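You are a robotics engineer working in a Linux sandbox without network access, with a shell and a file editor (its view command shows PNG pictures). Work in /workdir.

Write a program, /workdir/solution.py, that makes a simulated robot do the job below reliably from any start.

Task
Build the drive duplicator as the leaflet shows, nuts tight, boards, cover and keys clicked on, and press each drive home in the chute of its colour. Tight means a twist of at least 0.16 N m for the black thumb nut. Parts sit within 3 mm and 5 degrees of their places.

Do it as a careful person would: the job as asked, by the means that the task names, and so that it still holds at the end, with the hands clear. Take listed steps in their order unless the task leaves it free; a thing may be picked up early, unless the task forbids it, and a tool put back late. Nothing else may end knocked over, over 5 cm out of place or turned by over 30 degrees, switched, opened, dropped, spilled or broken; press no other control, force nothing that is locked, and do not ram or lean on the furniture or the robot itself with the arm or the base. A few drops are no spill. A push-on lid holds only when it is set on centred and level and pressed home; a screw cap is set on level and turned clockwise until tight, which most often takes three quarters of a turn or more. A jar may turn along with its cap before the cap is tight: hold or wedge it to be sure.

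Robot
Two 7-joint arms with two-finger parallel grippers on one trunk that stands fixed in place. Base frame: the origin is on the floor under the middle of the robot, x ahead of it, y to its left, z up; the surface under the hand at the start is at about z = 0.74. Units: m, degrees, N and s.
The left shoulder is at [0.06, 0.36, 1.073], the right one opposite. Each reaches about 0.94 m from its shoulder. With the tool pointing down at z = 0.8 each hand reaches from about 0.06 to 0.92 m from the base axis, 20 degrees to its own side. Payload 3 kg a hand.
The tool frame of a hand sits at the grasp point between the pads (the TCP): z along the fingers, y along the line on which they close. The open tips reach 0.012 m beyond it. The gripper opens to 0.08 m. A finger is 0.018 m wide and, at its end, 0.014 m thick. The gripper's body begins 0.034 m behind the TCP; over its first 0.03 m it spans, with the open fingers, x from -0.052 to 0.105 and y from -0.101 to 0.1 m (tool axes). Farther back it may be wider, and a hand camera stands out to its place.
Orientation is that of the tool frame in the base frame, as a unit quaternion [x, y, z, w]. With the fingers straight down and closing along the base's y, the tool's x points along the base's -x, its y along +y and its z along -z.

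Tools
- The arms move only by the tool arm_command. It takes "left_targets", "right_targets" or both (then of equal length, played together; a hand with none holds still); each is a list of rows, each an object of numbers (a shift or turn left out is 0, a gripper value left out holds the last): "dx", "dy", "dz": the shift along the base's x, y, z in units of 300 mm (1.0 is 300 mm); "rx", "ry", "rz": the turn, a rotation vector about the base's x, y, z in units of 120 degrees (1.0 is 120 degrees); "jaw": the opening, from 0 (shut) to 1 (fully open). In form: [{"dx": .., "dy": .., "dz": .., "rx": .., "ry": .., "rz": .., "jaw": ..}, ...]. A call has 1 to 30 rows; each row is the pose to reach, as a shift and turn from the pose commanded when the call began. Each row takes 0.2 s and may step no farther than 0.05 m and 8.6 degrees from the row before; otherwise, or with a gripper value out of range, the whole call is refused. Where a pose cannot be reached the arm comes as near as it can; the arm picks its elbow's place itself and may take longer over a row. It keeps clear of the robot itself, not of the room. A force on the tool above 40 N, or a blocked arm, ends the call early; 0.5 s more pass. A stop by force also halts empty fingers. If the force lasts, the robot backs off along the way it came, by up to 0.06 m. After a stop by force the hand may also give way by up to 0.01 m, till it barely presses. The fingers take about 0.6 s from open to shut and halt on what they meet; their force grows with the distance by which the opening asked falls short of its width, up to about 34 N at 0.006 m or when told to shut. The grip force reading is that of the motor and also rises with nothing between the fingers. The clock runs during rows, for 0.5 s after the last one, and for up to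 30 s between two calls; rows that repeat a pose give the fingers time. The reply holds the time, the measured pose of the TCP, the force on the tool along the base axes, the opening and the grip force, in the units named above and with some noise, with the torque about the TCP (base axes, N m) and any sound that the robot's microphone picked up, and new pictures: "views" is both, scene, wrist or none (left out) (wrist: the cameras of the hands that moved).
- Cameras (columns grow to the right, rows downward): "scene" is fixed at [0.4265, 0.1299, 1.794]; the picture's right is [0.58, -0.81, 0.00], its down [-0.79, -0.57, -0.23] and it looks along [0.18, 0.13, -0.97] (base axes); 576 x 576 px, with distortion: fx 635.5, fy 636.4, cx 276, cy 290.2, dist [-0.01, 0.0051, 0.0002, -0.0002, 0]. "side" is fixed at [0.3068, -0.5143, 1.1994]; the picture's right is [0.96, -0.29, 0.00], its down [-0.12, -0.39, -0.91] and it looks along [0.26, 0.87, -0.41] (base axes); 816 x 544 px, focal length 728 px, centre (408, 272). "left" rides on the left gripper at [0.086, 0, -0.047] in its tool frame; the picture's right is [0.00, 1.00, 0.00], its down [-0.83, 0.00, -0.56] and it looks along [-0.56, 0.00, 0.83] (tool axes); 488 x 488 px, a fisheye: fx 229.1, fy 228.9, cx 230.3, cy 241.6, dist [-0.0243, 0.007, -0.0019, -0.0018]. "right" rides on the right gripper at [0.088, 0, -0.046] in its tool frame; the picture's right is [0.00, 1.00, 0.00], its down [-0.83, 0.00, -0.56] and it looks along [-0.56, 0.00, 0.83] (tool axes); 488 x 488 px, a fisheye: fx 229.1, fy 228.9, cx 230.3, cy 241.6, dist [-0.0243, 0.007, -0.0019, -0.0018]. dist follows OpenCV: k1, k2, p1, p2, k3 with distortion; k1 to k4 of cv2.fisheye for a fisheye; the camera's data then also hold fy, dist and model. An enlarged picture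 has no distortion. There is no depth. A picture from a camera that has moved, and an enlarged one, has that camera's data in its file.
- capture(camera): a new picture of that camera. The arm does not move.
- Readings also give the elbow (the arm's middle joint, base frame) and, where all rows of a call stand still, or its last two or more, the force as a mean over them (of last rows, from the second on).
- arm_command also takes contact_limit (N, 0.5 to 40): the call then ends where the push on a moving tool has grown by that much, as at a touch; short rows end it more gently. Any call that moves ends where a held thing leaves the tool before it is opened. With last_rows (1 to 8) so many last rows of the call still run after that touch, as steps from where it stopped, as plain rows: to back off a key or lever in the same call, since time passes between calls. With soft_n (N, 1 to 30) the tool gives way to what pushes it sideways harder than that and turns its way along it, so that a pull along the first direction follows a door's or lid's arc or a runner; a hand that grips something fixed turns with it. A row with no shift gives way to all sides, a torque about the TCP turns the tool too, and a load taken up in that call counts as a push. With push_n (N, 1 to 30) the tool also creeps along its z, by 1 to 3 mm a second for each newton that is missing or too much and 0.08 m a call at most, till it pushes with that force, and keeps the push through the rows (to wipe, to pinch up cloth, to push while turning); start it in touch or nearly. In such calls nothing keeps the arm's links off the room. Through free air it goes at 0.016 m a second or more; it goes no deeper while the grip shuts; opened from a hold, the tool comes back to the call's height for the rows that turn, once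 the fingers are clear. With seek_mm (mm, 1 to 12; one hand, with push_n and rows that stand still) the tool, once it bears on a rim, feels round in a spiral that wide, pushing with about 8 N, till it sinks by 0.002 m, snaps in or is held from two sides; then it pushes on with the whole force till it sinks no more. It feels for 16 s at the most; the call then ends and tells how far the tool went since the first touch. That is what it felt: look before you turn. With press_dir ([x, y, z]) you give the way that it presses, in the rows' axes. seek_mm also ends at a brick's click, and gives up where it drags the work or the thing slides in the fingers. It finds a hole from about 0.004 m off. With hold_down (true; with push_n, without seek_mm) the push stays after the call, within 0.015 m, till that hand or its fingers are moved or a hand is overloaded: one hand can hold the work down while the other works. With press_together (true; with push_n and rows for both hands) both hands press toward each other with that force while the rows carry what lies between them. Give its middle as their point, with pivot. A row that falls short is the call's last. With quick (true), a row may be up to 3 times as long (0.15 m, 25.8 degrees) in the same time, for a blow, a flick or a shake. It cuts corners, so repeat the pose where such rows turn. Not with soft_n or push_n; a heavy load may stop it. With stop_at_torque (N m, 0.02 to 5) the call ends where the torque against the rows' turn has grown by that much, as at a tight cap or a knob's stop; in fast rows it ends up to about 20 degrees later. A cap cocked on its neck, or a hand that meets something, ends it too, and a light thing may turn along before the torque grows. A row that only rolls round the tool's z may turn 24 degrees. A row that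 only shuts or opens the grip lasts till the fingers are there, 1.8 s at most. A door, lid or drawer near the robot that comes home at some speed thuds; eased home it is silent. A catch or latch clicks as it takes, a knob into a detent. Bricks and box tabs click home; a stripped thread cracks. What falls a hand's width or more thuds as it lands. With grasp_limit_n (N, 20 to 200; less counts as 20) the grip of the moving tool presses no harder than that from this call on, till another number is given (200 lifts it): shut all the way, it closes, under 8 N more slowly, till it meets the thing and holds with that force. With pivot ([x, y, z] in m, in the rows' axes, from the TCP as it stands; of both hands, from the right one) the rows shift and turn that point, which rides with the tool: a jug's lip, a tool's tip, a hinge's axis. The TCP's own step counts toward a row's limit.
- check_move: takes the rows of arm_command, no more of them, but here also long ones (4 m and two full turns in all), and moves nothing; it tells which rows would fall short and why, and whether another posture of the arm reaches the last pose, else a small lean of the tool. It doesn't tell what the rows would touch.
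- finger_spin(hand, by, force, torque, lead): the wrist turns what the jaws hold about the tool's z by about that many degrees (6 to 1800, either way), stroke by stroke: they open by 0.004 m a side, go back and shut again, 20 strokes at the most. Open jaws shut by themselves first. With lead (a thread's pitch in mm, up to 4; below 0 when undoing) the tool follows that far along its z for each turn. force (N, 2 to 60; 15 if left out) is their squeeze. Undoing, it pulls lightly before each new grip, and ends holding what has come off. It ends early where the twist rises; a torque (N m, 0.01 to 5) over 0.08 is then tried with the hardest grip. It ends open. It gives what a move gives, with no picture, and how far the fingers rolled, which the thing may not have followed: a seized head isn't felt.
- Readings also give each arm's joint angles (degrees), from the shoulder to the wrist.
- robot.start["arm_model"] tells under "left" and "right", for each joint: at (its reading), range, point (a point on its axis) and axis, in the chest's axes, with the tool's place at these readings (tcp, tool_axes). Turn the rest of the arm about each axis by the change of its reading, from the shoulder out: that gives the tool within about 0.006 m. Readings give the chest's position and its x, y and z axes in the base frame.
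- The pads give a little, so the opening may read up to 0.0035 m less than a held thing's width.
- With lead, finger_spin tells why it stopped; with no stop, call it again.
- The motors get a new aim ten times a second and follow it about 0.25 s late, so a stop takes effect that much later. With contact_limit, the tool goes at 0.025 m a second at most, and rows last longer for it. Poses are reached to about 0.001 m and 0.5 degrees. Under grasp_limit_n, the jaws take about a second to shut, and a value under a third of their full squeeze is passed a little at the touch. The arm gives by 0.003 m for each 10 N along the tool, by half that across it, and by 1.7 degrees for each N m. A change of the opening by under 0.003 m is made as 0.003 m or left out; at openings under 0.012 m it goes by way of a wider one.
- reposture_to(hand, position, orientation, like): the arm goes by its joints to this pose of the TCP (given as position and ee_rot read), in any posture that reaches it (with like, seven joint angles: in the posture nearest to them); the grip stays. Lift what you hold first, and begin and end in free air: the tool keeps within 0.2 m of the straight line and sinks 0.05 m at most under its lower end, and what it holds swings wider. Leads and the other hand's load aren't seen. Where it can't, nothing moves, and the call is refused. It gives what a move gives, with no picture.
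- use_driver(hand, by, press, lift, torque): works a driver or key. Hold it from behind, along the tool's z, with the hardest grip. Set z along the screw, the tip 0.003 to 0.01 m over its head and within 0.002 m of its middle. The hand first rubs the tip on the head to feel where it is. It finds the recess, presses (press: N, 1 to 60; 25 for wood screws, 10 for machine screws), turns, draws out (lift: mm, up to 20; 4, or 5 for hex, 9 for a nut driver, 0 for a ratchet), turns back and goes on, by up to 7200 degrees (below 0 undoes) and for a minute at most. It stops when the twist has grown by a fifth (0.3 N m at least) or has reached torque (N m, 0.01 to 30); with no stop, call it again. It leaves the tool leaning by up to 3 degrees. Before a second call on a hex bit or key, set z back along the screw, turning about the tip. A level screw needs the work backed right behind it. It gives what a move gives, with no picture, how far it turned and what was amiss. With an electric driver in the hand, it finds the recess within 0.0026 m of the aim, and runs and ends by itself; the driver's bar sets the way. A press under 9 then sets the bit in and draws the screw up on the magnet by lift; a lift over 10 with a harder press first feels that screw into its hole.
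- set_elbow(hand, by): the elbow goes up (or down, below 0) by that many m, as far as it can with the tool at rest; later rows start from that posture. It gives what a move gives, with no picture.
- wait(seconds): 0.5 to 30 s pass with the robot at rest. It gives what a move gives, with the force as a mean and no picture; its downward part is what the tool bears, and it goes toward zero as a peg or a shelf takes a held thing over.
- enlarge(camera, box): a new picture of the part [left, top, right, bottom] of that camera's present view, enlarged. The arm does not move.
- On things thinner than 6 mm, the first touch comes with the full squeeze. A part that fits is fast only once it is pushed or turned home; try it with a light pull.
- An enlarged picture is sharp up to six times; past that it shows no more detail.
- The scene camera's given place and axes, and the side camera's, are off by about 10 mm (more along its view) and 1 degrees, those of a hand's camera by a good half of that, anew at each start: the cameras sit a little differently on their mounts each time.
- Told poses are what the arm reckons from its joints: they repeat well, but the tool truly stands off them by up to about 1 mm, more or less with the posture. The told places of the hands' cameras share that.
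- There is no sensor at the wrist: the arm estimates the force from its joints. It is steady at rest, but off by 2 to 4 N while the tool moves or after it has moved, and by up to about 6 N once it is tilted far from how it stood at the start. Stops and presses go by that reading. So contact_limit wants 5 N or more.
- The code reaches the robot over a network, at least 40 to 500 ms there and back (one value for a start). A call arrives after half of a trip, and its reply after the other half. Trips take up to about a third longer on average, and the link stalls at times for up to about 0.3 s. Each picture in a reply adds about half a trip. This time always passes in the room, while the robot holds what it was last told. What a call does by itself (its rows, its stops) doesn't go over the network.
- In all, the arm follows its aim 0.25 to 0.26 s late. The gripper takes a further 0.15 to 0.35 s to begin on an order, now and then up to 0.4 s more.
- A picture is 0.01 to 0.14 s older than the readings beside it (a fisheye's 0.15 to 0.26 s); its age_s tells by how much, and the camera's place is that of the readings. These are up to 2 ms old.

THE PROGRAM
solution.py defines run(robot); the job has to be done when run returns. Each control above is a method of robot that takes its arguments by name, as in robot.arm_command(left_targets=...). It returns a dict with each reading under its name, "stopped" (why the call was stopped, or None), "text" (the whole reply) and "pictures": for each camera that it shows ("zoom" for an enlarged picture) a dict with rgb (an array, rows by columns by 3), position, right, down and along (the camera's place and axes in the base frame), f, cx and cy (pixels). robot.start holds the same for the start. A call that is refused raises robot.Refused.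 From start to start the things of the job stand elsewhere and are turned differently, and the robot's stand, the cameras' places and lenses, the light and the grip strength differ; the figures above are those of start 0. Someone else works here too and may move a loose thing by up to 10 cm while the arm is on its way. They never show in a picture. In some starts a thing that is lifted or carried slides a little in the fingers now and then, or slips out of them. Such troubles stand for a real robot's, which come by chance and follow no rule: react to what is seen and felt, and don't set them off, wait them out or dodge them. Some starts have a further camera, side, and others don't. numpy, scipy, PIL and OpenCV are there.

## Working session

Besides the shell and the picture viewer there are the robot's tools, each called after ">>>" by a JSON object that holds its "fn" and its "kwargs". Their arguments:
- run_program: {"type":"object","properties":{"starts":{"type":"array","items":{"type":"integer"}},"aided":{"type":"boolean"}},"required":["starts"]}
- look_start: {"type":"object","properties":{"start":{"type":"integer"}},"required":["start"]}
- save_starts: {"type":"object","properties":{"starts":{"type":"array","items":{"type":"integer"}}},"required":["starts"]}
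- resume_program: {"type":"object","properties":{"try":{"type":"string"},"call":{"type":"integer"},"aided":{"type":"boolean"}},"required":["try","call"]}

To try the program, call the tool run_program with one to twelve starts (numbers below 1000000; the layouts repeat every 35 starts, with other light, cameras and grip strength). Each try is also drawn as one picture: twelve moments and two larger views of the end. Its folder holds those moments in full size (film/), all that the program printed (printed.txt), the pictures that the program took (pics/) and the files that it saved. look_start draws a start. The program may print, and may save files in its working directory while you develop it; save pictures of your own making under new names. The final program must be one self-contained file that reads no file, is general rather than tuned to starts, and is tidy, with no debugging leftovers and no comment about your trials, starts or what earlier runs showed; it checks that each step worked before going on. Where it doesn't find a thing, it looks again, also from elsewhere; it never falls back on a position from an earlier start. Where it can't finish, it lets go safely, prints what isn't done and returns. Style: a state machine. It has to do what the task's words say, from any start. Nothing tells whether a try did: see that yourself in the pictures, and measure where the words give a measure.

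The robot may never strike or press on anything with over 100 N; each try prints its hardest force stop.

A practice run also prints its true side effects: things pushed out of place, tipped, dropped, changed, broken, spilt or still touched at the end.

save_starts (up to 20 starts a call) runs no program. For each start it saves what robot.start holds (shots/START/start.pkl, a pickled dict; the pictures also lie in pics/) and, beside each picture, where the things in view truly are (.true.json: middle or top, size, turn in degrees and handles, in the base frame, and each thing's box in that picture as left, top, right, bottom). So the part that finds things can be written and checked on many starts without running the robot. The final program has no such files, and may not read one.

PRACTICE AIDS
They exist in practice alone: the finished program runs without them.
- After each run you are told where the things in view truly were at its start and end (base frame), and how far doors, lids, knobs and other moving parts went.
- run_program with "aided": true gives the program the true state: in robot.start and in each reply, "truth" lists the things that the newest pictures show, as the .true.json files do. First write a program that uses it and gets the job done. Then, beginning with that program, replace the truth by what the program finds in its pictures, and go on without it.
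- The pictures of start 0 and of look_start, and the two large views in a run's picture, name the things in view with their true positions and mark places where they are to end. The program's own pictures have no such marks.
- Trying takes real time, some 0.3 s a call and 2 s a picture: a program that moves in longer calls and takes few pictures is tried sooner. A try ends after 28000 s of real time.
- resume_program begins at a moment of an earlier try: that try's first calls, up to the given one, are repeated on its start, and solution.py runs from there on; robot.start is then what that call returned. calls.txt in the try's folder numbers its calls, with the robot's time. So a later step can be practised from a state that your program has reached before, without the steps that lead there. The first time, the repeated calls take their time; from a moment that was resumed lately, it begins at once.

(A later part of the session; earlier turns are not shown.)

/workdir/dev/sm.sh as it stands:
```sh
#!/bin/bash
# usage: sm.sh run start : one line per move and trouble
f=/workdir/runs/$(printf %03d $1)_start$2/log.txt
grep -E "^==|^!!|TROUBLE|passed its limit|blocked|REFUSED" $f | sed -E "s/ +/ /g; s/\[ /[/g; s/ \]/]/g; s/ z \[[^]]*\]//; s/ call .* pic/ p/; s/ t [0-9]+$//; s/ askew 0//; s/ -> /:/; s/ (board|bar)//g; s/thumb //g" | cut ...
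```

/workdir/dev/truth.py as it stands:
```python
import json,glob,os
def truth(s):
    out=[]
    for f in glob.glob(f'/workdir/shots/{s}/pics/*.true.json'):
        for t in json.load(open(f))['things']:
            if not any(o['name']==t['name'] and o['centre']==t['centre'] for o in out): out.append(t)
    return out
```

>>> {"fn": "run_program", "kwargs": {"starts": [13,15,17,20,22,23,27], "aided": true}}

```text
start 13: the program ran to its end; ended at 1283 s after 832 calls; force stops 0; side effects: none; picture: runs/023_start13/film.png
truly, at the start (base frame, m): duplicator base middle [0.63, 0.149, 0.759], turned -87.0 degrees; orange drive chute middle [0.763, 0.108, 0.766], turned -92.0 degrees; teal drive chute middle [0.824, 0.151, 0.766], turned -89.0 degrees; clamp bar middle [0.775, 0.366, 0.747], turned -15.0 degrees; clamp bar middle [0.654, 0.549, 0.747], turned 49.0 degrees; connector board middle [0.443, 0.004, 0.747], turned -8.0 degrees; target drive middle [0.722, -0.132, 0.817], turned -73.0 degrees; connector board middle [0.607, -0.12, 0.747], turned 18.0 degrees; source drive middle [0.772, -0.117, 0.817], turned -73.0 degrees; black thumb nut middle [0.526, -0.026, 0.746], turned -148.0 degrees; black thumb nut middle [0.515, 0.183, 0.746], turned 148.0 degrees; switch board middle [0.497, 0.406, 0.751], turned -114.0 degrees; display module middle [0.72, 0.338, 0.748], turned -83.0 degrees; switch cover middle [0.605, 0.418, 0.748], turned -78.0 degrees; white key cap middle [0.45, 0.243, 0.746], turned -99.0 degrees; red key cap middle [0.446, 0.168, 0.746], turned 160.0 degrees
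truly, at the end (base frame, m): duplicator base middle [0.63, 0.149, 0.759], turned -87.0 degrees; orange drive chute middle [0.635, 0.149, 0.776], turned -87.0 degrees; teal drive chute middle [0.679, 0.151, 0.776], turned -86.0 degrees; clamp bar middle [0.652, 0.238, 0.758], turned -88.0 degrees; clamp bar middle [0.662, 0.062, 0.758], turned 98.0 degrees; connector board middle [0.635, 0.149, 0.757], turned -87.0 degrees; target drive middle [0.635, 0.149, 0.832], turned -87.0 degrees; connector board middle [0.679, 0.152, 0.757], turned -86.0 degrees; source drive middle [0.679, 0.152, 0.832], turned -87.0 degrees; black thumb nut middle [0.652, 0.238, 0.772], turned 161.0 degrees; black thumb nut middle [0.662, 0.062, 0.772], turned 48.0 degrees; switch board middle [0.583, 0.146, 0.761], turned -86.0 degrees; display module middle [0.581, 0.18, 0.767], turned -87.0 degrees; switch cover middle [0.583, 0.146, 0.758], turned -87.0 degrees; white key cap middle [0.583, 0.144, 0.773], turned 15.0 degrees; red key cap middle [0.585, 0.12, 0.773], turned -149.0 degrees

start 15: the program ran to its end; ended at 1624 s after 973 calls; force stops 0; side effects: none; picture: runs/023_start15/film.png
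truly, at the start (base frame, m): duplicator base middle [0.523, 0.097, 0.759], turned -60.0 degrees; orange drive chute middle [0.801, 0.165, 0.766], turned -81.0 degrees; teal drive chute middle [0.868, 0.097, 0.766], turned -90.0 degrees; clamp bar middle [0.861, 0.314, 0.747], turned -109.0 degrees; clamp bar middle [0.519, 0.413, 0.747], turned -12.0 degrees; connector board middle [0.624, -0.102, 0.747], turned -92.0 degrees; target drive middle [0.722, -0.119, 0.817], turned -120.0 degrees; connector board middle [0.726, 0.16, 0.747], turned 104.0 degrees; source drive middle [0.767, -0.145, 0.817], turned -120.0 degrees; black thumb nut middle [0.697, -0.004, 0.746], turned -39.0 degrees; black thumb nut middle [0.788, 0.005, 0.746], turned 103.0 degrees; switch board middle [0.645, 0.336, 0.751], turned -127.0 degrees; display module middle [0.77, 0.495, 0.748], turned -37.0 degrees; switch cover middle [0.922, 0.412, 0.748], turned -41.0 degrees; white key cap middle [0.674, 0.139, 0.746], turned -44.0 degrees; red key cap middle [0.738, 0.321, 0.746], turned -152.0 degrees
truly, at the end (base frame, m): duplicator base middle [0.524, 0.097, 0.759], turned -61.0 degrees; orange drive chute middle [0.528, 0.099, 0.776], turned -61.0 degrees; teal drive chute middle [0.567, 0.121, 0.776], turned 119.0 degrees; clamp bar middle [0.505, 0.187, 0.758], turned 118.0 degrees; clamp bar middle [0.59, 0.033, 0.758], turned -63.0 degrees; connector board middle [0.528, 0.099, 0.757], turned -61.0 degrees; target drive middle [0.528, 0.099, 0.832], turned -61.0 degrees; connector board middle [0.567, 0.12, 0.757], turned -61.0 degrees; source drive middle [0.567, 0.12, 0.832], turned -61.0 degrees; black thumb nut middle [0.59, 0.033, 0.772], turned 48.0 degrees; black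 thumb nut middle [0.505, 0.187, 0.772], turned -75.0 degrees; switch board middle [0.483, 0.074, 0.761], turned -61.0 degrees; display module middle [0.466, 0.104, 0.767], turned 119.0 degrees; switch cover middle [0.483, 0.074, 0.758], turned -61.0 degrees; white key cap middle [0.484, 0.072, 0.773], turned 30.0 degrees; red key cap middle [0.495, 0.051, 0.773], turned -138.0 degrees

start 17: the program ran to its end; ended at 781 s after 695 calls; force stops 0; side effects: none; picture: runs/023_start17/film.png
truly, at the start (base frame, m): duplicator base middle [0.648, 0.173, 0.759], turned -90.0 degrees; orange drive chute middle [0.787, 0.132, 0.766], turned -85.0 degrees; teal drive chute middle [0.875, 0.246, 0.766], turned 87.0 degrees; clamp bar middle [0.588, 0.343, 0.747], turned -56.0 degrees; clamp bar middle [0.918, 0.464, 0.747], turned 4.0 degrees; connector board middle [0.557, -0.035, 0.747], turned -98.0 degrees; target drive middle [0.78, -0.077, 0.817], turned -67.0 degrees; connector board middle [0.428, -0.047, 0.747], turned -123.0 degrees; source drive middle [0.828, -0.057, 0.817], turned -67.0 degrees; black thumb nut middle [0.509, 0.102, 0.746], turned -75.0 degrees; black thumb nut middle [0.917, -0.148, 0.746], turned -128.0 degrees; switch board middle [0.782, 0.35, 0.751], turned -52.0 degrees; display module middle [0.447, 0.231, 0.748], turned 43.0 degrees; switch cover middle [0.668, 0.368, 0.748], turned -81.0 degrees; white key cap middle [0.798, 0.497, 0.746], turned 80.0 degrees; red key cap middle [0.847, 0.513, 0.746], turned 12.0 degrees
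truly, at the end (base frame, m): duplicator base middle [0.647, 0.173, 0.759], turned -90.0 degrees; orange drive chute middle [0.652, 0.174, 0.776], turned -90.0 degrees; teal drive chute middle [0.696, 0.174, 0.776], turned 90.0 degrees; clamp bar middle [0.673, 0.261, 0.758], turned -92.0 degrees; clamp bar middle [0.674, 0.085, 0.759], turned 89.0 degrees; connector board middle [0.652, 0.173, 0.757], turned -90.0 degrees; target drive middle [0.78, -0.077, 0.817], turned -67.0 degrees; connector board middle [0.696, 0.173, 0.757], turned -90.0 degrees; source drive middle [0.828, -0.057, 0.817], turned -67.0 degrees; black thumb nut middle [0.674, 0.261, 0.772], turned -155.0 degrees; black thumb nut middle [0.917, -0.148, 0.746], turned -128.0 degrees; switch board middle [0.782, 0.35, 0.751], turned -52.0 degrees; display module middle [0.447, 0.231, 0.748], turned 43.0 degrees; switch cover middle [0.668, 0.368, 0.748], turned -81.0 degrees; white key cap middle [0.798, 0.497, 0.746], turned 80.0 degrees; red key cap middle [0.847, 0.513, 0.746], turned 12.0 degrees
Stopped: no way was found to fit the right thumb nut
Not done: right thumb nut, switch board, display, cover, white key, red key, yellow key, teal drive, orange drive

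start 20: the program ran to its end; ended at 1759 s after 1183 calls; force stops 0; side effects: none; picture: runs/023_start20/film.png
truly, at the start (base frame, m): duplicator base middle [0.647, 0.173, 0.759], turned -90.0 degrees; orange drive chute middle [0.759, 0.163, 0.766], turned -92.0 degrees; teal drive chute middle [0.822, 0.168, 0.766], turned -90.0 degrees; clamp bar middle [0.653, 0.366, 0.747], turned -38.0 degrees; clamp bar middle [0.588, 0.384, 0.747], turned -178.0 degrees; connector board middle [0.616, -0.058, 0.747], turned 78.0 degrees; target drive middle [0.76, -0.024, 0.817], turned -88.0 degrees; connector board middle [0.471, -0.056, 0.747], turned 13.0 degrees; source drive middle [0.812, -0.022, 0.817], turned -88.0 degrees; black thumb nut middle [0.903, -0.106, 0.746], turned 168.0 degrees; black thumb nut middle [0.84, -0.135, 0.746], turned 64.0 degrees; switch board middle [0.539, 0.382, 0.751], turned -88.0 degrees; display module middle [0.717, 0.546, 0.748], turned -30.0 degrees; switch cover middle [0.471, 0.361, 0.748], turned -88.0 degrees; white key cap middle [0.723, 0.365, 0.746], turned 164.0 degrees; red key cap middle [0.423, 0.158, 0.746], turned -13.0 degrees
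truly, at the end (base frame, m): duplicator base middle [0.647, 0.173, 0.759], turned -90.0 degrees; orange drive chute middle [0.652, 0.173, 0.776], turned -90.0 degrees; teal drive chute middle [0.696, 0.173, 0.776], turned -90.0 degrees; clamp bar middle [0.675, 0.26, 0.758], turned -92.0 degrees; clamp bar middle [0.674, 0.085, 0.758], turned 88.0 degrees; connector board middle [0.696, 0.173, 0.757], turned -90.0 degrees; target drive middle [0.652, 0.173, 0.832], turned -90.0 degrees; connector board middle [0.652, 0.173, 0.757], turned -90.0 degrees; source drive middle [0.696, 0.173, 0.832], turned -90.0 degrees; black thumb nut middle [0.675, 0.261, 0.772], turned -176.0 degrees; black thumb nut middle [0.673, 0.085, 0.772], turned 82.0 degrees; switch board middle [0.6, 0.173, 0.761], turned -90.0 degrees; display module middle [0.6, 0.207, 0.767], turned -90.0 degrees; switch cover middle [0.6, 0.173, 0.758], turned -90.0 degrees; white key cap middle [0.6, 0.171, 0.773], turned 117.0 degrees; red key cap middle [0.6, 0.147, 0.773], turned -59.0 degrees

start 22: the program ran to its end; ended at 1519 s after 1027 calls; force stops 0; side effects: none; picture: runs/023_start22/film.png
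truly, at the start (base frame, m): duplicator base middle [0.444, 0.168, 0.759], turned -173.0 degrees; orange drive chute middle [0.75, 0.15, 0.766], turned -82.0 degrees; teal drive chute middle [0.83, 0.166, 0.766], turned -92.0 degrees; clamp bar middle [0.602, 0.229, 0.747], turned -16.0 degrees; clamp bar middle [0.749, 0.333, 0.747], turned -119.0 degrees; connector board middle [0.499, -0.044, 0.747], turned 78.0 degrees; target drive middle [0.762, -0.029, 0.817], turned -102.0 degrees; connector board middle [0.677, 0.17, 0.747], turned 79.0 degrees; source drive middle [0.813, -0.04, 0.817], turned -102.0 degrees; black thumb nut middle [0.595, 0.088, 0.746], turned -21.0 degrees; black thumb nut middle [0.615, 0.032, 0.746], turned 15.0 degrees; switch board middle [0.413, 0.444, 0.751], turned 18.0 degrees; display module middle [0.759, 0.472, 0.748], turned 1.0 degrees; switch cover middle [0.557, 0.409, 0.748], turned 52.0 degrees; white key cap middle [0.653, 0.304, 0.746], turned -152.0 degrees; red key cap middle [0.416, 0.308, 0.746], turned -8.0 degrees
truly, at the end (base frame, m): duplicator base middle [0.443, 0.167, 0.759], turned -173.0 degrees; orange drive chute middle [0.444, 0.162, 0.776], turned -173.0 degrees; teal drive chute middle [0.449, 0.118, 0.776], turned -173.0 degrees; clamp bar middle [0.36, 0.129, 0.758], turned 4.0 degrees; clamp bar middle [0.533, 0.151, 0.758], turned 7.0 degrees; connector board middle [0.444, 0.162, 0.757], turned -173.0 degrees; target drive middle [0.444, 0.162, 0.832], turned -172.0 degrees; connector board middle [0.449, 0.119, 0.757], turned -173.0 degrees; source drive middle [0.449, 0.119, 0.832], turned -172.0 degrees; black thumb nut middle [0.534, 0.152, 0.772], turned -22.0 degrees; black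 thumb nut middle [0.359, 0.13, 0.772], turned 162.0 degrees; switch board middle [0.437, 0.214, 0.761], turned -172.0 degrees; display module middle [0.471, 0.218, 0.767], turned -173.0 degrees; switch cover middle [0.437, 0.214, 0.758], turned -172.0 degrees; white key cap middle [0.435, 0.214, 0.773], turned 172.0 degrees; red key cap middle [0.411, 0.211, 0.773], turned -30.0 degrees

start 23: the program ran to its end; ended at 659 s after 718 calls; force stops 0; side effects: none; picture: runs/023_start23/film.png
truly, at the start (base frame, m): duplicator base middle [0.67, 0.129, 0.759], turned -87.0 degrees; orange drive chute middle [0.799, 0.151, 0.766], turned -95.0 degrees; teal drive chute middle [0.868, 0.187, 0.766], turned 85.0 degrees; clamp bar middle [0.87, 0.322, 0.747], turned 99.0 degrees; clamp bar middle [0.536, 0.178, 0.747], turned -88.0 degrees; connector board middle [0.538, 0.072, 0.747], turned -110.0 degrees; target drive middle [0.78, -0.169, 0.817], turned -94.0 degrees; connector board middle [0.544, -0.112, 0.747], turned -74.0 degrees; source drive middle [0.832, -0.172, 0.817], turned -94.0 degrees; black thumb nut middle [0.71, 0.274, 0.746], turned 66.0 degrees; black thumb nut middle [0.68, -0.02, 0.746], turned -5.0 degrees; switch board middle [0.507, 0.384, 0.751], turned -43.0 degrees; display module middle [0.75, 0.328, 0.748], turned -12.0 degrees; switch cover middle [0.866, 0.429, 0.748], turned -92.0 degrees; white key cap middle [0.493, 0.301, 0.746], turned 133.0 degrees; red key cap middle [0.683, 0.374, 0.746], turned 169.0 degrees
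truly, at the end (base frame, m): duplicator base middle [0.67, 0.129, 0.759], turned -87.0 degrees; orange drive chute middle [0.675, 0.129, 0.776], turned -87.0 degrees; teal drive chute middle [0.719, 0.132, 0.776], turned 93.0 degrees; clamp bar middle [0.518, 0.159, 0.75], turned 120.0 degrees; clamp bar middle [0.692, 0.218, 0.758], turned -87.0 degrees; connector board middle [0.719, 0.132, 0.757], turned -87.0 degrees; target drive middle [0.78, -0.169, 0.817], turned -94.0 degrees; connector board middle [0.675, 0.13, 0.757], turned -86.0 degrees; source drive middle [0.832, -0.172, 0.817], turned -94.0 degrees; black thumb nut middle [0.71, 0.274, 0.746], turned 66.0 degrees; black thumb nut middle [0.68, -0.02, 0.746], turned -5.0 degrees; switch board middle [0.507, 0.384, 0.751], turned -43.0 degrees; display module middle [0.75, 0.328, 0.748], turned -12.0 degrees; switch cover middle [0.866, 0.429, 0.748], turned -92.0 degrees; white key cap middle [0.493, 0.301, 0.746], turned 133.0 degrees; red key cap middle [0.683, 0.374, 0.746], turned 169.0 degrees
Stopped: no way was found to fit the right clamp bar
Not done: right clamp bar, left thumb nut, right thumb nut, switch board, display, cover, white key, red key, yellow key, teal drive, orange drive

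start 27: the program ran to its end; ended at 761 s after 692 calls; force stops 0; side effects: none; picture: runs/023_start27/film.png
truly, at the start (base frame, m): duplicator base middle [0.629, 0.169, 0.759], turned -94.0 degrees; orange drive chute middle [0.758, 0.115, 0.766], turned -85.0 degrees; teal drive chute middle [0.836, 0.19, 0.766], turned -88.0 degrees; clamp bar middle [0.689, 0.34, 0.747], turned -122.0 degrees; clamp bar middle [0.776, 0.443, 0.747], turned -22.0 degrees; connector board middle [0.476, 0.008, 0.747], turned -162.0 degrees; target drive middle [0.728, -0.074, 0.817], turned -114.0 degrees; connector board middle [0.592, -0.034, 0.747], turned 101.0 degrees; source drive middle [0.775, -0.095, 0.817], turned -114.0 degrees; black thumb nut middle [0.892, -0.076, 0.746], turned 152.0 degrees; black thumb nut middle [0.498, 0.117, 0.746], turned 3.0 degrees; switch board middle [0.433, 0.386, 0.751], turned 77.0 degrees; display module middle [0.49, 0.264, 0.748], turned -29.0 degrees; switch cover middle [0.605, 0.409, 0.748], turned -95.0 degrees; white key cap middle [0.58, 0.304, 0.746], turned -36.0 degrees; red key cap middle [0.567, 0.549, 0.746], turned 141.0 degrees
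truly, at the end (base frame, m): duplicator base middle [0.629, 0.168, 0.759], turned -94.0 degrees; orange drive chute middle [0.633, 0.168, 0.776], turned -95.0 degrees; teal drive chute middle [0.678, 0.164, 0.776], turned -95.0 degrees; clamp bar middle [0.662, 0.253, 0.759], turned 85.0 degrees; clamp bar middle [0.648, 0.079, 0.758], turned -96.0 degrees; connector board middle [0.634, 0.168, 0.757], turned -95.0 degrees; target drive middle [0.728, -0.074, 0.817], turned -114.0 degrees; connector board middle [0.677, 0.164, 0.757], turned -95.0 degrees; source drive middle [0.775, -0.095, 0.817], turned -114.0 degrees; black thumb nut middle [0.892, -0.076, 0.746], turned 152.0 degrees; black thumb nut middle [0.649, 0.078, 0.772], turned -29.0 degrees; switch board middle [0.433, 0.386, 0.751], turned 77.0 degrees; display module middle [0.49, 0.264, 0.748], turned -29.0 degrees; switch cover middle [0.605, 0.409, 0.748], turned -95.0 degrees; white key cap middle [0.58, 0.304, 0.746], turned -36.0 degrees; red key cap middle [0.567, 0.549, 0.746], turned 141.0 degrees
Stopped: no way was found to fit the left thumb nut
Not done: left thumb nut, switch board, display, cover, white key, red key, yellow key, teal drive, orange drive
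```

```bash
cd /workdir
for s in 17 23 27; do echo "--- $s"; dev/sm.sh 023 $s 260; done
```

```text
--- 17
--- 23
--- 27grep: /workdir/runs/019_start17/log.txt: No such file or directory
grep: /workdir/runs/019_start23/log.txt: No such file or directory
grep: /workdir/runs/019_start27/log.txt: No such file or directory
```

```bash
cd /workdir && for s in 13 15 20 22; do echo "--- $s"; dev/sm.sh 023 $s 200 | grep -v '^==' ; done; cat dev/sm.sh dev/lg.sh
```

```text
--- 13
--- 15
--- 20
--- 22
#!/bin/bash
# usage: sm.sh run start : one line per move and trouble
f=/workdir/runs/$(printf %03d $1)_start$2/log.txt
grep -E "^==|^!!|TROUBLE|passed its limit|blocked|REFUSED" $f | sed -E "s/ +/ /g; s/\[ /[/g; s/ \]/]/g; s/ z \[[^]]*\]//; s/ call .* pic/ p/; s/ t [0-9]+$//; s/ askew 0//; s/ -> /:/; s/ (board|bar)//g; s/thumb //g" | cut -c1-${3:-110}
#!/bin/bash
# usage: lg.sh run start [from-pattern] [n]
f=$(ls -d /workdir/runs/$(printf %03d $1)_start$2)/log.txt
sed -n "/${3:-==}/,\$p" $f | grep -v -E "repo  .*g[0-9]+ $" | sed -E "s/'contact_limit': 7.0/cl/; s/, 'press_dir': \[0, 0, -1\]//; s/ +/ /g; s/\[ /[/g; s/ \]/]/g" | sed -E "s, STOP: stopped in row [0-9]+ .[a-z]+ hand.: the force on the tool chan.*, CONTACT,; s,true-est,te,g" | head -${4:-60} | cut -c1-${5:-260}grep: /workdir/runs/019_start13/log.txt: No such file or directory
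grep: /workdir/runs/019_start15/log.txt: No such file or directory
grep: /workdir/runs/019_start20/log.txt: No such file or directory
grep: /workdir/runs/019_start22/log.txt: No such file or directory
```

```bash
cd /workdir && for s in 17 23 27; do echo "--- $s"; dev/sm.sh 23 $s 200; done;  for s in 13 15 20 22; do echo "--- $s"; dev/sm.sh 23 $s 200 | grep -v '^==' ; done
```

```text
--- 17
== connector:front connector left cost 1.15 w 26.00 at [2. 0. 15.] p 105
== connector:rear connector left cost 1.52 w 26.00 at [0. 0. 14.] p 116
== orange chute:orange chute left cost 0.31 w 35.00 at [0. 0. 48.] p 125
== teal chute:teal chute left cost 3.10 w 4.00 at [-53. -2. 49.] p 139
== clamp:left clamp left cost 2.03 w 64.00 at [0. 0. 19.] p 155
== clamp:right clamp left cost 4.11 w 64.00 at [5. 0. 21.] p 161
== nut:left nut left cost 0.29 w 23.50 at [0. 0. 14.] p 174
!! TROUBLE in choose : no way was found to fit the right nut
!! after recover: [] missing []
!! TROUBLE in choose : no way was found to fit the right nut
!! after recover: [] missing []
!! TROUBLE in choose : no way was found to fit the right nut
!! after recover: [] missing []
!! TROUBLE in choose : no way was found to fit the right nut
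!! after recover: [] missing []
!! TROUBLE in choose : no way was found to fit the right nut
!! after recover: [] missing []
!! TROUBLE in choose : no way was found to fit the right nut
!! after recover: [] missing []
!! TROUBLE in choose : no way was found to fit the right nut
!! after recover: [] missing []
!! TROUBLE in choose : no way was found to fit the right nut
!! after recover: [] missing []
--- 23
== connector:front connector left cost 1.23 w 26.00 at [0. 0. 14.] p 110
== connector:rear connector left cost 1.52 w 26.00 at [0. 0. 14.] p 121
== orange chute:orange chute left cost 0.33 w 35.00 at [0. 0. 48.] p 130
== teal chute:teal chute left cost 3.09 w 4.00 at [-53. -2. 49.] p 148
!! TROUBLE in carry : the left arm stopped on its way: stopped (left hand): the held thing left the tool; the commanded pose is now the measured one
!! after recover: [('teal drive chute', [869, 187, 766], 83.0, 0)] missing []
== teal chute:teal chute left cost 3.68 w 4.00 at [53. 2. 49.] p 170
== clamp:left clamp left cost 2.04 w 64.00 at [0. 0. 19.] p 184
== clamp:spot left cost 10.66 w 20.00 at [-0. -2. 20.] p 190
== clamp:right clamp right cost 2.05 w 64.00 at [0. 0. 19.] p 192
!! TROUBLE in carry : the right arm stopped on its way: stopped (right hand): the held thing left the tool; the commanded pose is now the measured one
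!! after recover: [('clamp', [518, 159, 750], 120.0, 90), ('clamp', [692, 218, 758], -87.0, 0)] missing []
!! TROUBLE in choose : no way was found to fit the right clamp
!! after recover: [('clamp', [518, 159, 750], 120.0, 90)] missing []
!! TROUBLE in choose : no way was found to fit the right clamp
!! after recover: [('clamp', [518, 159, 750], 120.0, 90)] missing []
!! TROUBLE in choose : no way was found to fit the right clamp
!! after recover: [('clamp', [518, 159, 750], 120.0, 90)] missing []
!! TROUBLE in choose : no way was found to fit the right clamp
!! after recover: [('clamp', [518, 159, 750], 120.0, 90)] missing []
!! TROUBLE in choose : no way was found to fit the right clamp
!! after recover: [('clamp', [518, 159, 750], 120.0, 90)] missing []
!! TROUBLE in choose : no way was found to fit the right clamp
!! after recover: [('clamp', [518, 159, 750], 120.0, 90)] missing []
!! TROUBLE in choose : no way was found to fit the right clamp
!! after recover: [('clamp', [518, 159, 750], 120.0, 90)] missing []
--- 27
== connector:front connector right cost 1.20 w 26.00 at [2. -0. 15.] p 101
== connector:rear connector left cost 1.88 w 26.00 at [-2. 0. 15.] p 112
== orange chute:orange chute left cost 0.29 w 35.00 at [0. 0. 48.] p 121
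== teal chute:teal chute left cost 2.44 w 4.00 at [-53. 0. 48.] p 133
== clamp:left clamp left cost 2.01 w 64.00 at [0. 0. 19.] p 147
== clamp:right clamp left cost 2.03 w 64.00 at [0. 0. 19.] p 152
== nut:right nut right cost 0.29 w 23.50 at [0. 0. 14.] p 168
!! TROUBLE in choose : no way was found to fit the left nut
!! after recover: [] missing []
!! TROUBLE in choose : no way was found to fit the left nut
!! after recover: [] missing []
!! TROUBLE in choose : no way was found to fit the left nut
!! after recover: [] missing []
!! TROUBLE in choose : no way was found to fit the left nut
!! after recover: [] missing []
!! TROUBLE in choose : no way was found to fit the left nut
!! after recover: [] missing []
!! TROUBLE in choose : no way was found to fit the left nut
!! after recover: [] missing []
!! TROUBLE in choose : no way was found to fit the left nut
!! after recover: [] missing []
!! TROUBLE in choose : no way was found to fit the left nut
!! after recover: [] missing []
--- 13
--- 15
!! TROUBLE in insert : the teal drive did not go into its place
!! after recover: [('source drive', [564, 125, 938], 119.0, 3), ('source drive', [564, 126, 984], 119.0, 3), ('source drive', [460, -80, 1028], 139.0, 1), ('source drive', [359, -282, 1071], 160.0, 6)
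--- 20
!! TROUBLE in sight : the display is not where it was
!! after recover: [('display module', [717, 546, 748], -30.0, 0)] missing []
--- 22
!! TROUBLE in sight : the connector is not where it was
!! after recover: [('connector', [444, 163, 757], -173.0, 0), ('connector', [687, 86, 747], 83.0, 0)] missing []
```

```bash
cd /workdir && (OMP_NUM_THREADS=1 timeout 500 python3 dev/feas2.py 17 > /tmp/f1.txt 2>&1 & OMP_NUM_THREADS=1 timeout 500 python3 dev/feas2.py 27 > /tmp/f2.txt 2>&1; wait; cat /tmp/f1.txt /tmp/f2.txt); dev/lg.sh 23 15 '== teal drive' 60 220
```

```text
   survey off red key [ 162.378 -227.697   -0.092] -12.000197856493584
    pick thumb nut [ 0.917 -0.149] yaw 0 far [0.997, 0.883] n 11 ok 0
       right links -17 hand -24 [ 7.  0. 16.] w24 [ 0.53  0.29 -0.8 ] [('teal drive', -24), ('rack', -17)]
       right links -26 hand -23 [ 7.  0. 16.] w24 [ 0.57  0.15 -0.81] [('rack', -26), ('teal drive', -22)]
    put thumb nut [0.674 0.085] yaw -90 far [0.673, 0.758] n 822 ok 557
       left links 64 hand 11 [ 0.  0. 14.] w24 [ 0. -0. -1.] [('clamp bar', 11), ('base', 17)]
       left links 64 hand 11 [ 0.  0. 14.] w24 [ 0. -0. -1.] [('clamp bar', 11), ('orange chute', 17)]
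    pick red key [1.009 0.285] yaw -0 far [0.953, 1.148] n 0 ok 0
    put red key [0.6   0.147] yaw -90 far [0.581, 0.741] n 754 ok 235
       left links 60 hand 7 [ 0.  0. 14.] w15 [ 0. -0. -1.] [('orange chute', 4), ('cover', 7)]
       left links 60 hand 7 [ 0.  0. 14.] w15 [ 0. -0. -1.] [('orange chute', 3), ('cover', 7)]
17 base [0.65 0.17] -90 wall 0.60 * FAIL:right_thumb_nut ~cover:15 cover:8 FAIL:red_key teal_drive:6
    pick thumb nut [ 0.893 -0.079] yaw -0 far [0.941, 0.879] n 14 ok 0
       right links -46 hand -18 [ 7.  0. 16.] w24 [ 0.57  0.17 -0.8 ] [('orange drive', -46), ('teal drive', -44)]
       right links -48 hand -5 [ 7.  0. 16.] w24 [ 0.58  0.14 -0.8 ] [('orange drive', -48), ('teal drive', -43)]
    put thumb nut [0.663 0.254] yaw -95 far [0.613, 0.861] n 525 ok 310
       left links 64 hand 11 [ 0.  0. 14.] w24 [ 0. -0. -1.] [('clamp bar', 11), ('base', 17)]
       left links 64 hand 11 [ 0.  0. 14.] w24 [ 0. -0. -1.] [('clamp bar', 11), ('base', 18)]
27 base [0.63 0.17] -95 wall 0.59 * FAIL:left_thumb_nut cover:8 ~red_key:25/8
== teal drive -> teal drive right cost 3.21 w 26.00 at [2. 0. 139.] z [-0.17 0. -0.98] askew 0 call 831 pic 196 t 1448
 #834 1425.3 r arm_ [767.9 -141.6 937.6] F [-1.1 0.9 -0.4] w35.9 g0 
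 sight 0.71 0.59 te [-1.6 -1.7 0.7] y179.2 foot4.0
 level te [-1.6 -1.7 0.7] y179.2 foot4.0 inB [329.5 95.2 4.] y-59.0
 #836 1426.9 r arm_ [768.7 -142.2 937.5] F [-0.8 0.6 -1.6] w35.9 g0 
 #837 1430.5 r arm_ {cl} [768.7 -142.1 883.1] F [-1.4 -0.2 -1.1] w35.9 g0 
 #838 1432.1 r arm_ [768.7 -142.1 883.3] F [-1.1 -0.2 -0.6] w26.0 g42 
 #839 1433.3 r arm_ [768. -142.3 936.8] F [-1.9 0.2 -7.2] w26.0 g42 
 align 0.73 0.66 [-1.03 -0.39 -0.75 0.19 -2.99 0.17] te [-1.6 4.5 -0.5] y-179.6 foot82.0 base te [-0.2 -0. 0.3] y-0.1 foot0.0
 #849 1448.4 r arm_ [569. 119.9 961.5] F [-1.3 1.2 -6.4] w26.0 g42 
 #850 1450.0 r arm_ {cl} [568.3 119.6 946.8] F [0.7 0.7 -7.5] w26.0 g42 
 align 0.73 0.67 [-1.02 -0.4 -0.73 0.22 -2.98 0.24] te [-1.1 5.3 -2.7] y-179.7 foot65.0 base te [-0.2 -0.5 0.2] y-0.4 foot0.0
 #856 1456.8 r arm_ [568.5 119.7 946.8] F [0.2 -1. -8.8] w26.0 g42 
 #857 1457.7 r arm_ {cl} [568.4 119.7 947.] F [0.3 -0.9 -8.7] w26.0 g42 
 #858 1458.7 r arm_ [568.4 119.7 946.9] F [0.2 -1. -8.8] w26.0 g42 
 #859 1460.1 r arm_ {cl} [568. 119.8 942.5] F [0. -2.3 -8.] w26.0 g42 CONTACT
 touch 39.33 te [-2.2 5.3 -2.9] y-179.2 foot61.0 inB [-5.5 49.9 61.] y-179.0
 #861 1462.4 r arm_ [568.4 120. 949.] F [1. -0.3 -7.3] w26.0 g42 
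 align 0.74 0.67 [-0.98 -0.4 -0.74 0.23 -3.04 0.19] te [-1.3 4.7 -2.9] y-179.3 foot67.0 base te [-0.1 -0.8 0.1] y-0.5 foot0.0
 #867 1469.1 r arm_ [568. 120. 948.9] F [-0.1 0.1 -6.4] w26.0 g42 
 #868 1470.1 r arm_ {cl} [567.8 120. 947.] F [0.2 -0.2 -6.2] w26.0 g42 
 #869 1471.1 r arm_ [567.9 120. 947.2] F [0.5 -0.1 -6.3] w26.0 g42 
 #870 1472.7 r arm_ {cl} [567.8 120.3 943.3] F [1. -0.7 -7.4] w26.0 g42 CONTACT
 touch 40.20 te [-2.2 5.1 -2.9] y-179.8 foot62.0 inB [-5. 50.8 62.] y-179.0
 #872 1474.9 r arm_ [568.6 119.8 949.4] F [1. -1.2 -6.8] w26.0 g42 
 align 0.74 0.64 [-0.96 -0.43 -0.77 0.15 -3.1 0.26] te [-1.4 4.7 -3.] y-179.7 foot67.0 base te [0.3 -0.4 -0.1] y0.4 foot0.0
 #878 1481.7 r arm_ [568.3 119.1 949.2] F [0.8 -0.2 -7.9] w26.0 g42 
 #879 1482.7 r arm_ {cl} [568.4 119.5 946.4] F [0.9 0.5 -6.9] w26.0 g42 
 #880 1483.6 r arm_ [568.4 119.5 946.5] F [1. 0.4 -6.6] w26.0 g42 
 #881 1485.5 r arm_ {cl} [568.7 119.1 938.2] F [-0.7 0.1 -6.] w26.0 g41 CONTACT
 touch 34.92 te [-2.5 5. -3.6] y-179.8 foot56.0 inB [-4.6 49.4 56.] y-180.0
 #883 1487.7 r arm_ [568.7 119.4 949.4] F [1.4 0.1 -7.] w26.0 g42 
!! TROUBLE in insert : the teal drive did not go into its place
 #886 1491.5 r arm_ [567.7 119.2 1003.8] F [0.5 1.2 -7.3] w26.0 g42 
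 #893 1506.7 l arm_ [628.3 98.6 1066.5] F [0.1 0.6 -0.6] w79.8 g0 
!! after recover: [('source drive', [564, 125, 938], 119.0, 3), ('source drive', [564, 126, 984], 119.0, 3), ('source drive', [460, -80, 1028], 139.0, 1), ('source drive', [359, -282, 1071], 160.0, 6), ('source drive', [
 down 0.75 [-1.01 -0.4 -0.78 0.34 -3.05 0.23] te [-4.3 -3.1 -3.5] y179.9 foot17.0 inB [141.6 -239.7 17.] y-74.0
 #924 1539.6 r arm_ [387.1 -139.2 899.] F [1.1 0.7 -5.7] w26.0 g42 
 #925 1541.7 r arm_ {cl} [386.6 -139.8 881.7] F [-1.8 0.8 -6.9] w26.0 g41 CONTACT
 #926 1543.1 r arm_ [386.7 -139.7 881.9] F [-1.1 -0.3 -1.] w36.1 g0 
 #927 1544.3 r arm_ [387.4 -138.7 885.6] F [-1.6 2. -0.8] w36.1 g0 
 #928 1545.5 r arm_ [386.8 -139. 940.7] F [-0.6 1.5 -1.1] w36.1 g0 
== teal drive -> teal drive right cost 3.21 w 26.00 at [0. 0. 138.] z [0. 0. -1.] askew 0 call 928 pic 235 t 1605
 #930 1552.3 r arm_ [387.3 -139.9 933.3] F [0.7 -0.6 -1.9] w36.1 g0 
 sight 0.73 0.62 te [-0.4 -1.3 -0.3] y179.1 foot0.0
== teal drive -> teal drive right cost 3.15 w 26.00 at [-2. 0. 139.] z [0.17 -0. -0.98] askew 0 call 931 pic 236 t 1609
 #933 1559.6 r arm_ [380. -143.5 934.3] F [-1.1 0.8 -1.1] w36.1 g0 
 sight 0.80 0.57 te [-1.4 -1.1 0.2] y-0.7 foot0.0
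 level te [-1.4 -1.1 0.2] y-0.7 foot0.0 inB [143.1 -245.1 0.] y-74.0
 #935 1561.2 r arm_ [380.4 -144.8 934.3] F [-1.1 1.4 -1.5] w36.1 g0 
 #936 1564.8 r arm_ {cl} [381. -145. 880.3] F [-0.1 1. -1.7] w36.1 g0 
 #937 1566.7 r arm_ [381. -145.1 880.2] F [-1.3 -0.9 -1.8] w26.0 g42 
 #938 1567.9 r arm_ [380.3 -145.4 935.1] F [-2. -0.2 -9.6] w26.0 g42 
 align 0.87 0.77 [0.24 -0.34 0.27 -0.38 0.06 -0.44] te [-0.7 -1.9 -0.6] y0.1 foot82.0 base te [-0.4 -0.6 -0.3] y-0.4 foot0.0
 #948 1583.2 r arm_ [564.9 122.8 962.3] F [-2.1 0. -6.6] w26.0 g42 
 #949 1584.8 r arm_ {cl} [565.4 122. 947.] F [-0.7 0.7 -5.5] w26.0 g42 
 #950 1585.8 r arm_ [565.3 122.1 947.3] F [-0.7 0.7 -5.7] w26.0 g42 
 #951 1589.0 r arm_ {cl} [565.1 122.7 902.3] F [-0.4 -0.7 -6.5] w26.0 g42 
 touch -1.50 te [0. 0.5 -1.1] y-0.5 foot22.0 inB [-0.6 48.4 22.] y0.0
 #953 1592.0 r arm_ [565.1 122.7 902.6] F [-1.3 -0.6 0.7] w30.0 g0 
```

```bash
cd /workdir && cat src/h_find.py
```

```text
# ---------------------------------------------------------------- searching the table for a shape

BINS = 12


def clear_of_hand(view, uv):
    """Which of these pixels show the table, not the hand."""
    if view.mask is None:
        view.mask = np.ones(view.rgb.shape[:2], np.uint8)
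        for shape, T, _ in view.screens:
            corners = apply(inv(view.T) @ T, shape.solids[0].corners)
            lines = np.linspace(corners[:, None], corners[None], 9).reshape(-1, 3)
            seen = view.pixels(lines[lines[:, 2] > 0.2 * np.linalg.norm(lines, axis=1)])
            if len(seen) and (shape is FINGER or not view.model):
                cv2.fillConvexPoly(view.mask, cv2.convexHull(seen.astype(np.int32)), 0)
        view.mask = cv2.erode(view.mask, np.ones((9, 9), np.uint8), borderValue=0)
    return sample(view.mask, uv) * view.inside(uv) > 0


def edge_maps(views, height, low, high, cell):
    """For each direction, how clearly an edge crosses each cell of a level plane, and where that plane is seen."""
    x, y = (np.arange(a, b, cell) for a, b in zip(low, high))
    maps, seen = np.zeros((BINS, len(x), len(y)), np.float32), np.zeros((len(x), len(y)), bool)
    for view in views:
        rim = np.array([(u, v) for u in (0, 0.5, 1) for v in (0, 0.5, 1)]) * view.size
        rays = view.rays(rim)
        rays[:, 2] = np.minimum(rays[:, 2], -0.1)
        ends = (view.T[:3, 3] + rays * (height - view.T[2, 3]) / rays[:, 2:])[:, :2]
        (i0, j0), (i1, j1) = (np.clip((f(ends, 0) - low) / cell, 0, seen.shape).astype(int) for f in (np.min, np.max))
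        if min(i1 - i0, j1 - j0) < 8:
            continue
        uv = np.float32(view.project(np.stack(np.broadcast_arrays(x[i0:i1, None], y[j0:j1], height), -1)))
        valid = cv2.erode(clear_of_hand(view, uv).astype(np.uint8), np.ones((3, 3), np.uint8)) > 0
        blur = 0.5 * cell * view.f[0] / (view.T[2, 3] - height)
        flat = sample(smoothed(view, 0.7 if blur < 1 else 1.4 if blur < 2 else 2.8), uv)
        edges = directions(flat, 0.014) * valid[..., None]
        clearness = total(edges * edges) + 1e-9
        for k, angle in enumerate(np.arange(BINS) * 2 * np.pi / BINS):
            along = np.maximum(0, edges @ np.float32([-math.cos(angle), math.sin(angle)]))
            np.maximum(maps[k, i0:i1, j0:j1], along * along * along / clearness, out=maps[k, i0:i1, j0:j1])
        seen[i0:i1, j0:j1] |= valid
    return maps, seen


def candidates(views, kind, foot, low, high, count):
    """The likeliest poses of a kind, by the rims of its top, within the corners low and high."""
    shape = kind.shape
    top = np.flatnonzero((shape.a[:, 2] - shape.b[:, 2] > 0.9) & (np.abs(shape.point[:, 2] - kind.top) < 4 * MM))
    top = top[np.linspace(0, len(top) - 1, 56).astype(int)]
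    normal = shape.b[top, :2]
    points = shape.point[top, :2] + normal * shape.radius[top, None]
    radius = np.linalg.norm(points, axis=1).max()
    cell = 0.65 * MM + radius / 60
    edge = math.ceil(radius / cell) + 1
    low = np.asarray(low) - edge * cell
    maps, seen = edge_maps(views, foot + kind.top, low, np.asarray(high) + edge * cell, cell)
    crowd = cv2.blur(maps.mean(0), (9, 9))
    for edges in maps:
        edges[:] = np.where(seen, cv2.GaussianBlur(edges, (0, 0), 0.7) - crowd, 0.15)
    n, m = np.array(seen.shape) - 2 * edge
    best, turn = np.full((n, m), -1.0, np.float32), np.zeros((n, m))
    for yaw in [0] if kind.round else np.linspace(0, 180, round(2 * radius / cell), endpoint=False):
        R = rot_z(yaw)[:2, :2]
        bins = np.round((np.degrees(np.arctan2(normal[:, 1], normal[:, 0])) + yaw) * BINS / 180).astype(int) % BINS
        score = np.zeros((n, m), np.float32)
        for k, (i, j) in zip(bins, edge + np.round(points @ R.T / cell).astype(int)):
            score += maps[k][i:i + n, j:j + m]
        turn[score > best] = yaw
        best = np.maximum(best, score)
    peaks = np.argwhere((best >= cv2.dilate(best, np.ones((9, 9), np.uint8))) & (best > 0.2 * len(top)))
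    peaks = peaks[np.argsort(-best[tuple(peaks.T)])[:count]]
    return [(pose((*(low + (p + edge) * cell), foot), rot_z(turn[tuple(p)])), best[tuple(p)] / len(top)) for p in peaks]


def colours(view, kind, paint, T):
    """The tones of a patch of paint, or None where the view doesn't show it."""
    eye = apply(inv(T), view.T[:3, 3])
    uv = view.project(apply(T, paint.points))
    shown = clear_of_hand(view, uv) & (unit(eye - paint.points)[:, 2] > 0.2)
    shown &= ~kind.shape.hides(paint.points, eye, -0.8 * MM)
    return tones(sample(view.rgb, uv[None, shown]))[0] - view.grey if shown.mean() > 0.5 else None


def likeness(views, kind, T):
    """How well a kind's colours agree with the pictures, from 0 to 1. The best view counts, since others may glare."""
    matches = []
    for paint in kind.paints:
        found = [tones for tones in (colours(view, kind, paint, T) for view in views) if tones is not None]
        if found:
            matches.append(max(map(paint.agreement, found)))
    return np.mean(matches) if matches else 0.0


def showing(views, shape, T):
    """Those of the views that show some of the shape."""
    points = apply(T, np.vstack([shape.corners, shape.middle]))
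    return [view for view in views if view.inside(view.project(points)).any()]


def alike(kind, A, B, distance=4 * MM, angle=6):
    """Whether two poses are about the same for a thing of this kind."""
    return np.linalg.norm(A[:3, 3] - B[:3, 3]) < distance and (
        kind.round or min(angle_between(A @ place(yaw=turn), B) for turn in kind.turns) < angle)


def grounded(shape, T):
    """The pose T, set upright on the table. A drive may stand a little higher, in its rack."""
    return pose((*T[:2, 3], TABLE + 2 * MM * (shape is DRIVE)), rot_z(yaw_of(T)))


def appraise(sets, kind, T):
    """How well the sets of pictures, each taken from one place, bear out a kind near the pose T; and its pose."""
    shape, fits, T = kind.shape, [], grounded(kind.shape, T)
    spread = (3, 3, 1.5, 1, 1, 3) if shape is DRIVE else (3, 3, 0.7, 0.3, 0.3, 3)
    for views in sorted(sets, key=lambda views: np.linalg.norm(views[0].T[:3, 3] - T[:3, 3]))[:3]:
        views = showing(views, shape, T)
        if any(clear_of_hand(view, view.project(apply(T, [kind.top * UP])))[0] for view in views):
            rough, = sweep(views, shape, [T], lattice(np.eye(3)[:2], 4, 1))
            found, support = fit(views, shape, rough, spread, (1.5, 1.0, 0.7))
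            fits.append((support * likeness(views, kind, found) ** 0.7, found))
    if not fits:
        return 0.0, T
    fits.sort(key=lambda found: -found[0])
    return np.mean([score for score, _ in fits[:2]]), fits[0][1]


def search(sets, kinds, low, high, count=6):
    """Sightings (score, kind, pose) of these kinds, which have one shape, between the corners low and high."""
    shape, sightings, tried = kinds[0].shape, [], []
    everywhere = [view for views in sets for view in views]
    for views in sets:
        below, reach = views[0].T[:2, 3], 0.85 * (views[0].T[2, 3] - TABLE)
        near, far = np.maximum(low, below - reach), np.minimum(high, below + reach)
        if np.any(far - near < 0.02):
            continue
        for T, _ in candidates(views, kinds[0], TABLE + 4 * MM * (shape is DRIVE), near, far, count):
            if any(alike(kinds[0], T, other, 2 * MM, 2) for other in tried):
                continue
            tried.append(T)
            for kind in kinds:
                for turned in [T @ place(yaw=yaw) for yaw in (HALF if len(kind.turns) == 1 else (0,))]:
                    if likeness(showing(everywhere, shape, T), kind, turned) > 0.3:
                        score, found = appraise(sets, kind, turned)
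                        sightings.append((score, kind, found))
    return sightings


def overlap(kind, T, other, at):
    """Whether two things at these poses would stand in each other."""
    return any(np.mean(box_room(apply(inv(B) @ A, a.skin), b.low, b.high) < 0) > 0.3
               for a, A, b, B in ((kind.shape, T, other.shape, at), (other.shape, at, kind.shape, T)))


def choose(sightings, wanted, taken=()):
    """The best sightings, as many of each kind as the list wanted names. Small things give way to large ones."""
    wanted, chosen = list(wanted), []
    for score, kind, T in sorted(sightings, key=lambda s: -s[0] - 2 * np.ptp(s[1].shape.corners, axis=0).max()):
        if score > 0.3 and kind in wanted and not any(overlap(kind, T, other.kind, other.T)
                                                      for other in chosen + list(taken)):
            wanted.remove(kind)
            chosen.append(Thing(kind, T))
    return chosen


def stereo(views, things):
    """Points above the table, apart from these things, in whole pictures that were taken side by side."""
    first = views[0]
    known = np.zeros(first.rgb.shape[:2], np.uint8)
    for thing in things:
        for solid in thing.kind.shape.solids:
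            hull = cv2.convexHull(first.project(apply(thing.T, solid.corners)).astype(np.int32))
            cv2.fillConvexPoly(known, hull, 1)
    uv = np.stack(np.meshgrid(*(np.arange(0, n, 2.0) for n in first.size)), -1)
    rays, eye = first.rays(uv), first.T[:3, 3]
    valid = (rays[..., 2] < -0.55) & ((rays @ first.tool[:3, :3]) @ (0.2, 0, 1) > 0.1) & clear_of_hand(first, uv)
    valid &= cv2.dilate(known, np.ones((13, 13), np.uint8))[::2, ::2] == 0
    rays /= -np.minimum(rays[..., 2:], -0.4)
    fine = np.float32(np.stack(np.meshgrid(*(np.arange(n) / 8 for n in first.size)), -1))

    def power(image):
        return cv2.blur(total(image * image), (7, 7))[::2, ::2]

    own, *rest = (image - cv2.GaussianBlur(image, (0, 0), 3) for image in (smoothed(view, 0.7) for view in views))
    detail = power(own)
    drops = 1 / np.linspace(1 / (eye[2] - TABLE + 0.04), 1 / (eye[2] - TABLE - 0.22), 80)
    costs = np.zeros((len(drops), *detail.shape), np.float32)
    for cost, drop in zip(costs, drops):
        for view, image in zip(views[1:], rest):
            seen = sample(image, sample(np.float32(view.project(eye + drop * rays[::4, ::4])), fine))
            cost += power(own - seen) / (detail + 2e-4) / len(rest)
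    best = np.clip(costs.argmin(0), 3, len(drops) - 4)
    far, before, at, after, near = (np.take_along_axis(costs, best[None] + k, 0)[0] for k in (-3, -1, 0, 1, 3))
    for k in range(-4, 5):
        np.put_along_axis(costs, np.clip(best[None] + k, 0, len(drops) - 1), 9, 0)
    valid &= (detail > 4e-4) & (at < 0.5) & (np.minimum(far, near) > at + 0.12) & (costs.min(0) > 1.5 * at + 0.08)
    level = best + np.clip(0.5 * (before - after) / np.maximum(before - 2 * at + after, 1e-6), -1, 1)
    points = eye + rays[valid] * np.interp(level[valid], np.arange(len(drops)), drops)[:, None]
    return points[points[:, 2] > TABLE + 8 * MM]


def columns(clouds, things):
    """Short posts under those points which two of the clouds agree on and none of these things explain."""
    points = np.vstack(clouds)
    witnesses = sum(cKDTree(cloud).query(points, distance_upper_bound=0.02)[0] < 1 for cloud in clouds)
    points = points[(witnesses > 1) & (cKDTree(points).query_ball_point(points, 7 * MM, return_length=True) >= 8)]
    for thing in things:
        points = points[box_room(apply(inv(thing.T), points), thing.kind.shape.low, thing.kind.shape.high) > 10 * MM]
    cells = np.unique(np.round((points - TABLE * UP) / (7 * MM)), axis=0)
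    cells = np.unique(np.vstack([cells, cells - (0, 0, 3), cells - (0, 0, 6)]), axis=0)
    return cells[cells[:, 2] > 0] * 7 * MM + TABLE * UP


def left_edge(wholes):
    """The y of the first long straight line on the left, where the mat ends before the wall, or None."""
    low, cell = np.array([0.62, 0.46]), 2 * MM
    maps, seen = edge_maps(wholes, TABLE, low, (0.9, 0.8), cell)
    share = maps[BINS // 2].sum(0) / np.maximum(seen.sum(0), 40)
    return low[1] + cell * np.argmax(share > 0.75) if share.max() > 0.75 else None


def calibrate(sets, wholes, guess):
    """Finds the error of the camera's mount from sets of pictures of the base and whole ones of the open fingers.

    Gives it together with the base's pose and the share of edges found."""
    spread = np.array([30, 30, 0.5, 0.1, 0.1, 10, 8, 8, 8, 0.8, 0.8, 0.8])
    seen = []
    for views in sets:
        for view in views:
            view.T = view.told
        for T, _ in candidates(views, BASE, TABLE, guess[:2, 3] - 0.04, guess[:2, 3] + 0.04, 1):
            sight = unit(T[:3, 3] - views[0].T[:3, 3])
            poses = [shifted(T @ place(yaw=half + yaw), depth * MM * sight)
                     for half in HALF for yaw in (-1, 0, 1) for depth in range(-15, 16, 5)]
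            poses = sweep(views, BASE.shape, poses, lattice(np.eye(3)[:2], 5, 1))
            seen.append((views[0], *best_fit(views, BASE.shape, poses, (3, 3, 4, 1, 1, 1))))
    if len(seen) < 3:
        return np.eye(4), guess, 0.0
    frame = max(seen, key=lambda found: found[2])[1]
    frame = pose((*frame[:2, 3], TABLE), rot_z(yaw_of(frame)))

    def base(x, view):
        return view.told @ inv(view.told @ twist(x[6:])) @ frame @ twist(x[:6])

    def pads(x, view):
        return view.told @ inv(view.told @ twist(x[6:])) @ view.tool

    def misses(x):
        return np.concatenate([0.3 * x / spread] + [untwist(inv(T) @ base(x, view)) * (2, 2, 1, 1, 1, 4) * support
                                                    for view, T, support in seen])

    rough = least_squares(lambda x: misses(x - 1), np.ones(12), loss="soft_l1", diff_step=1e-3).x - 1
    sights = [(view, BASE.shape, base) for views in sets for view in views]
    x, _ = adjust(sights, rough, spread, (1.5, 1, 0.7))
    for view in map(copy.copy, wholes):
        view.T, view.screens = view.told, []
        sights.append((view, PADS, pads))
    x, support = adjust(sights, x, spread, (3, 2, 1.5, 1, 0.7, 0.5, 0.4))
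    return twist(x[6:]), frame @ twist(x[:6]), support
```

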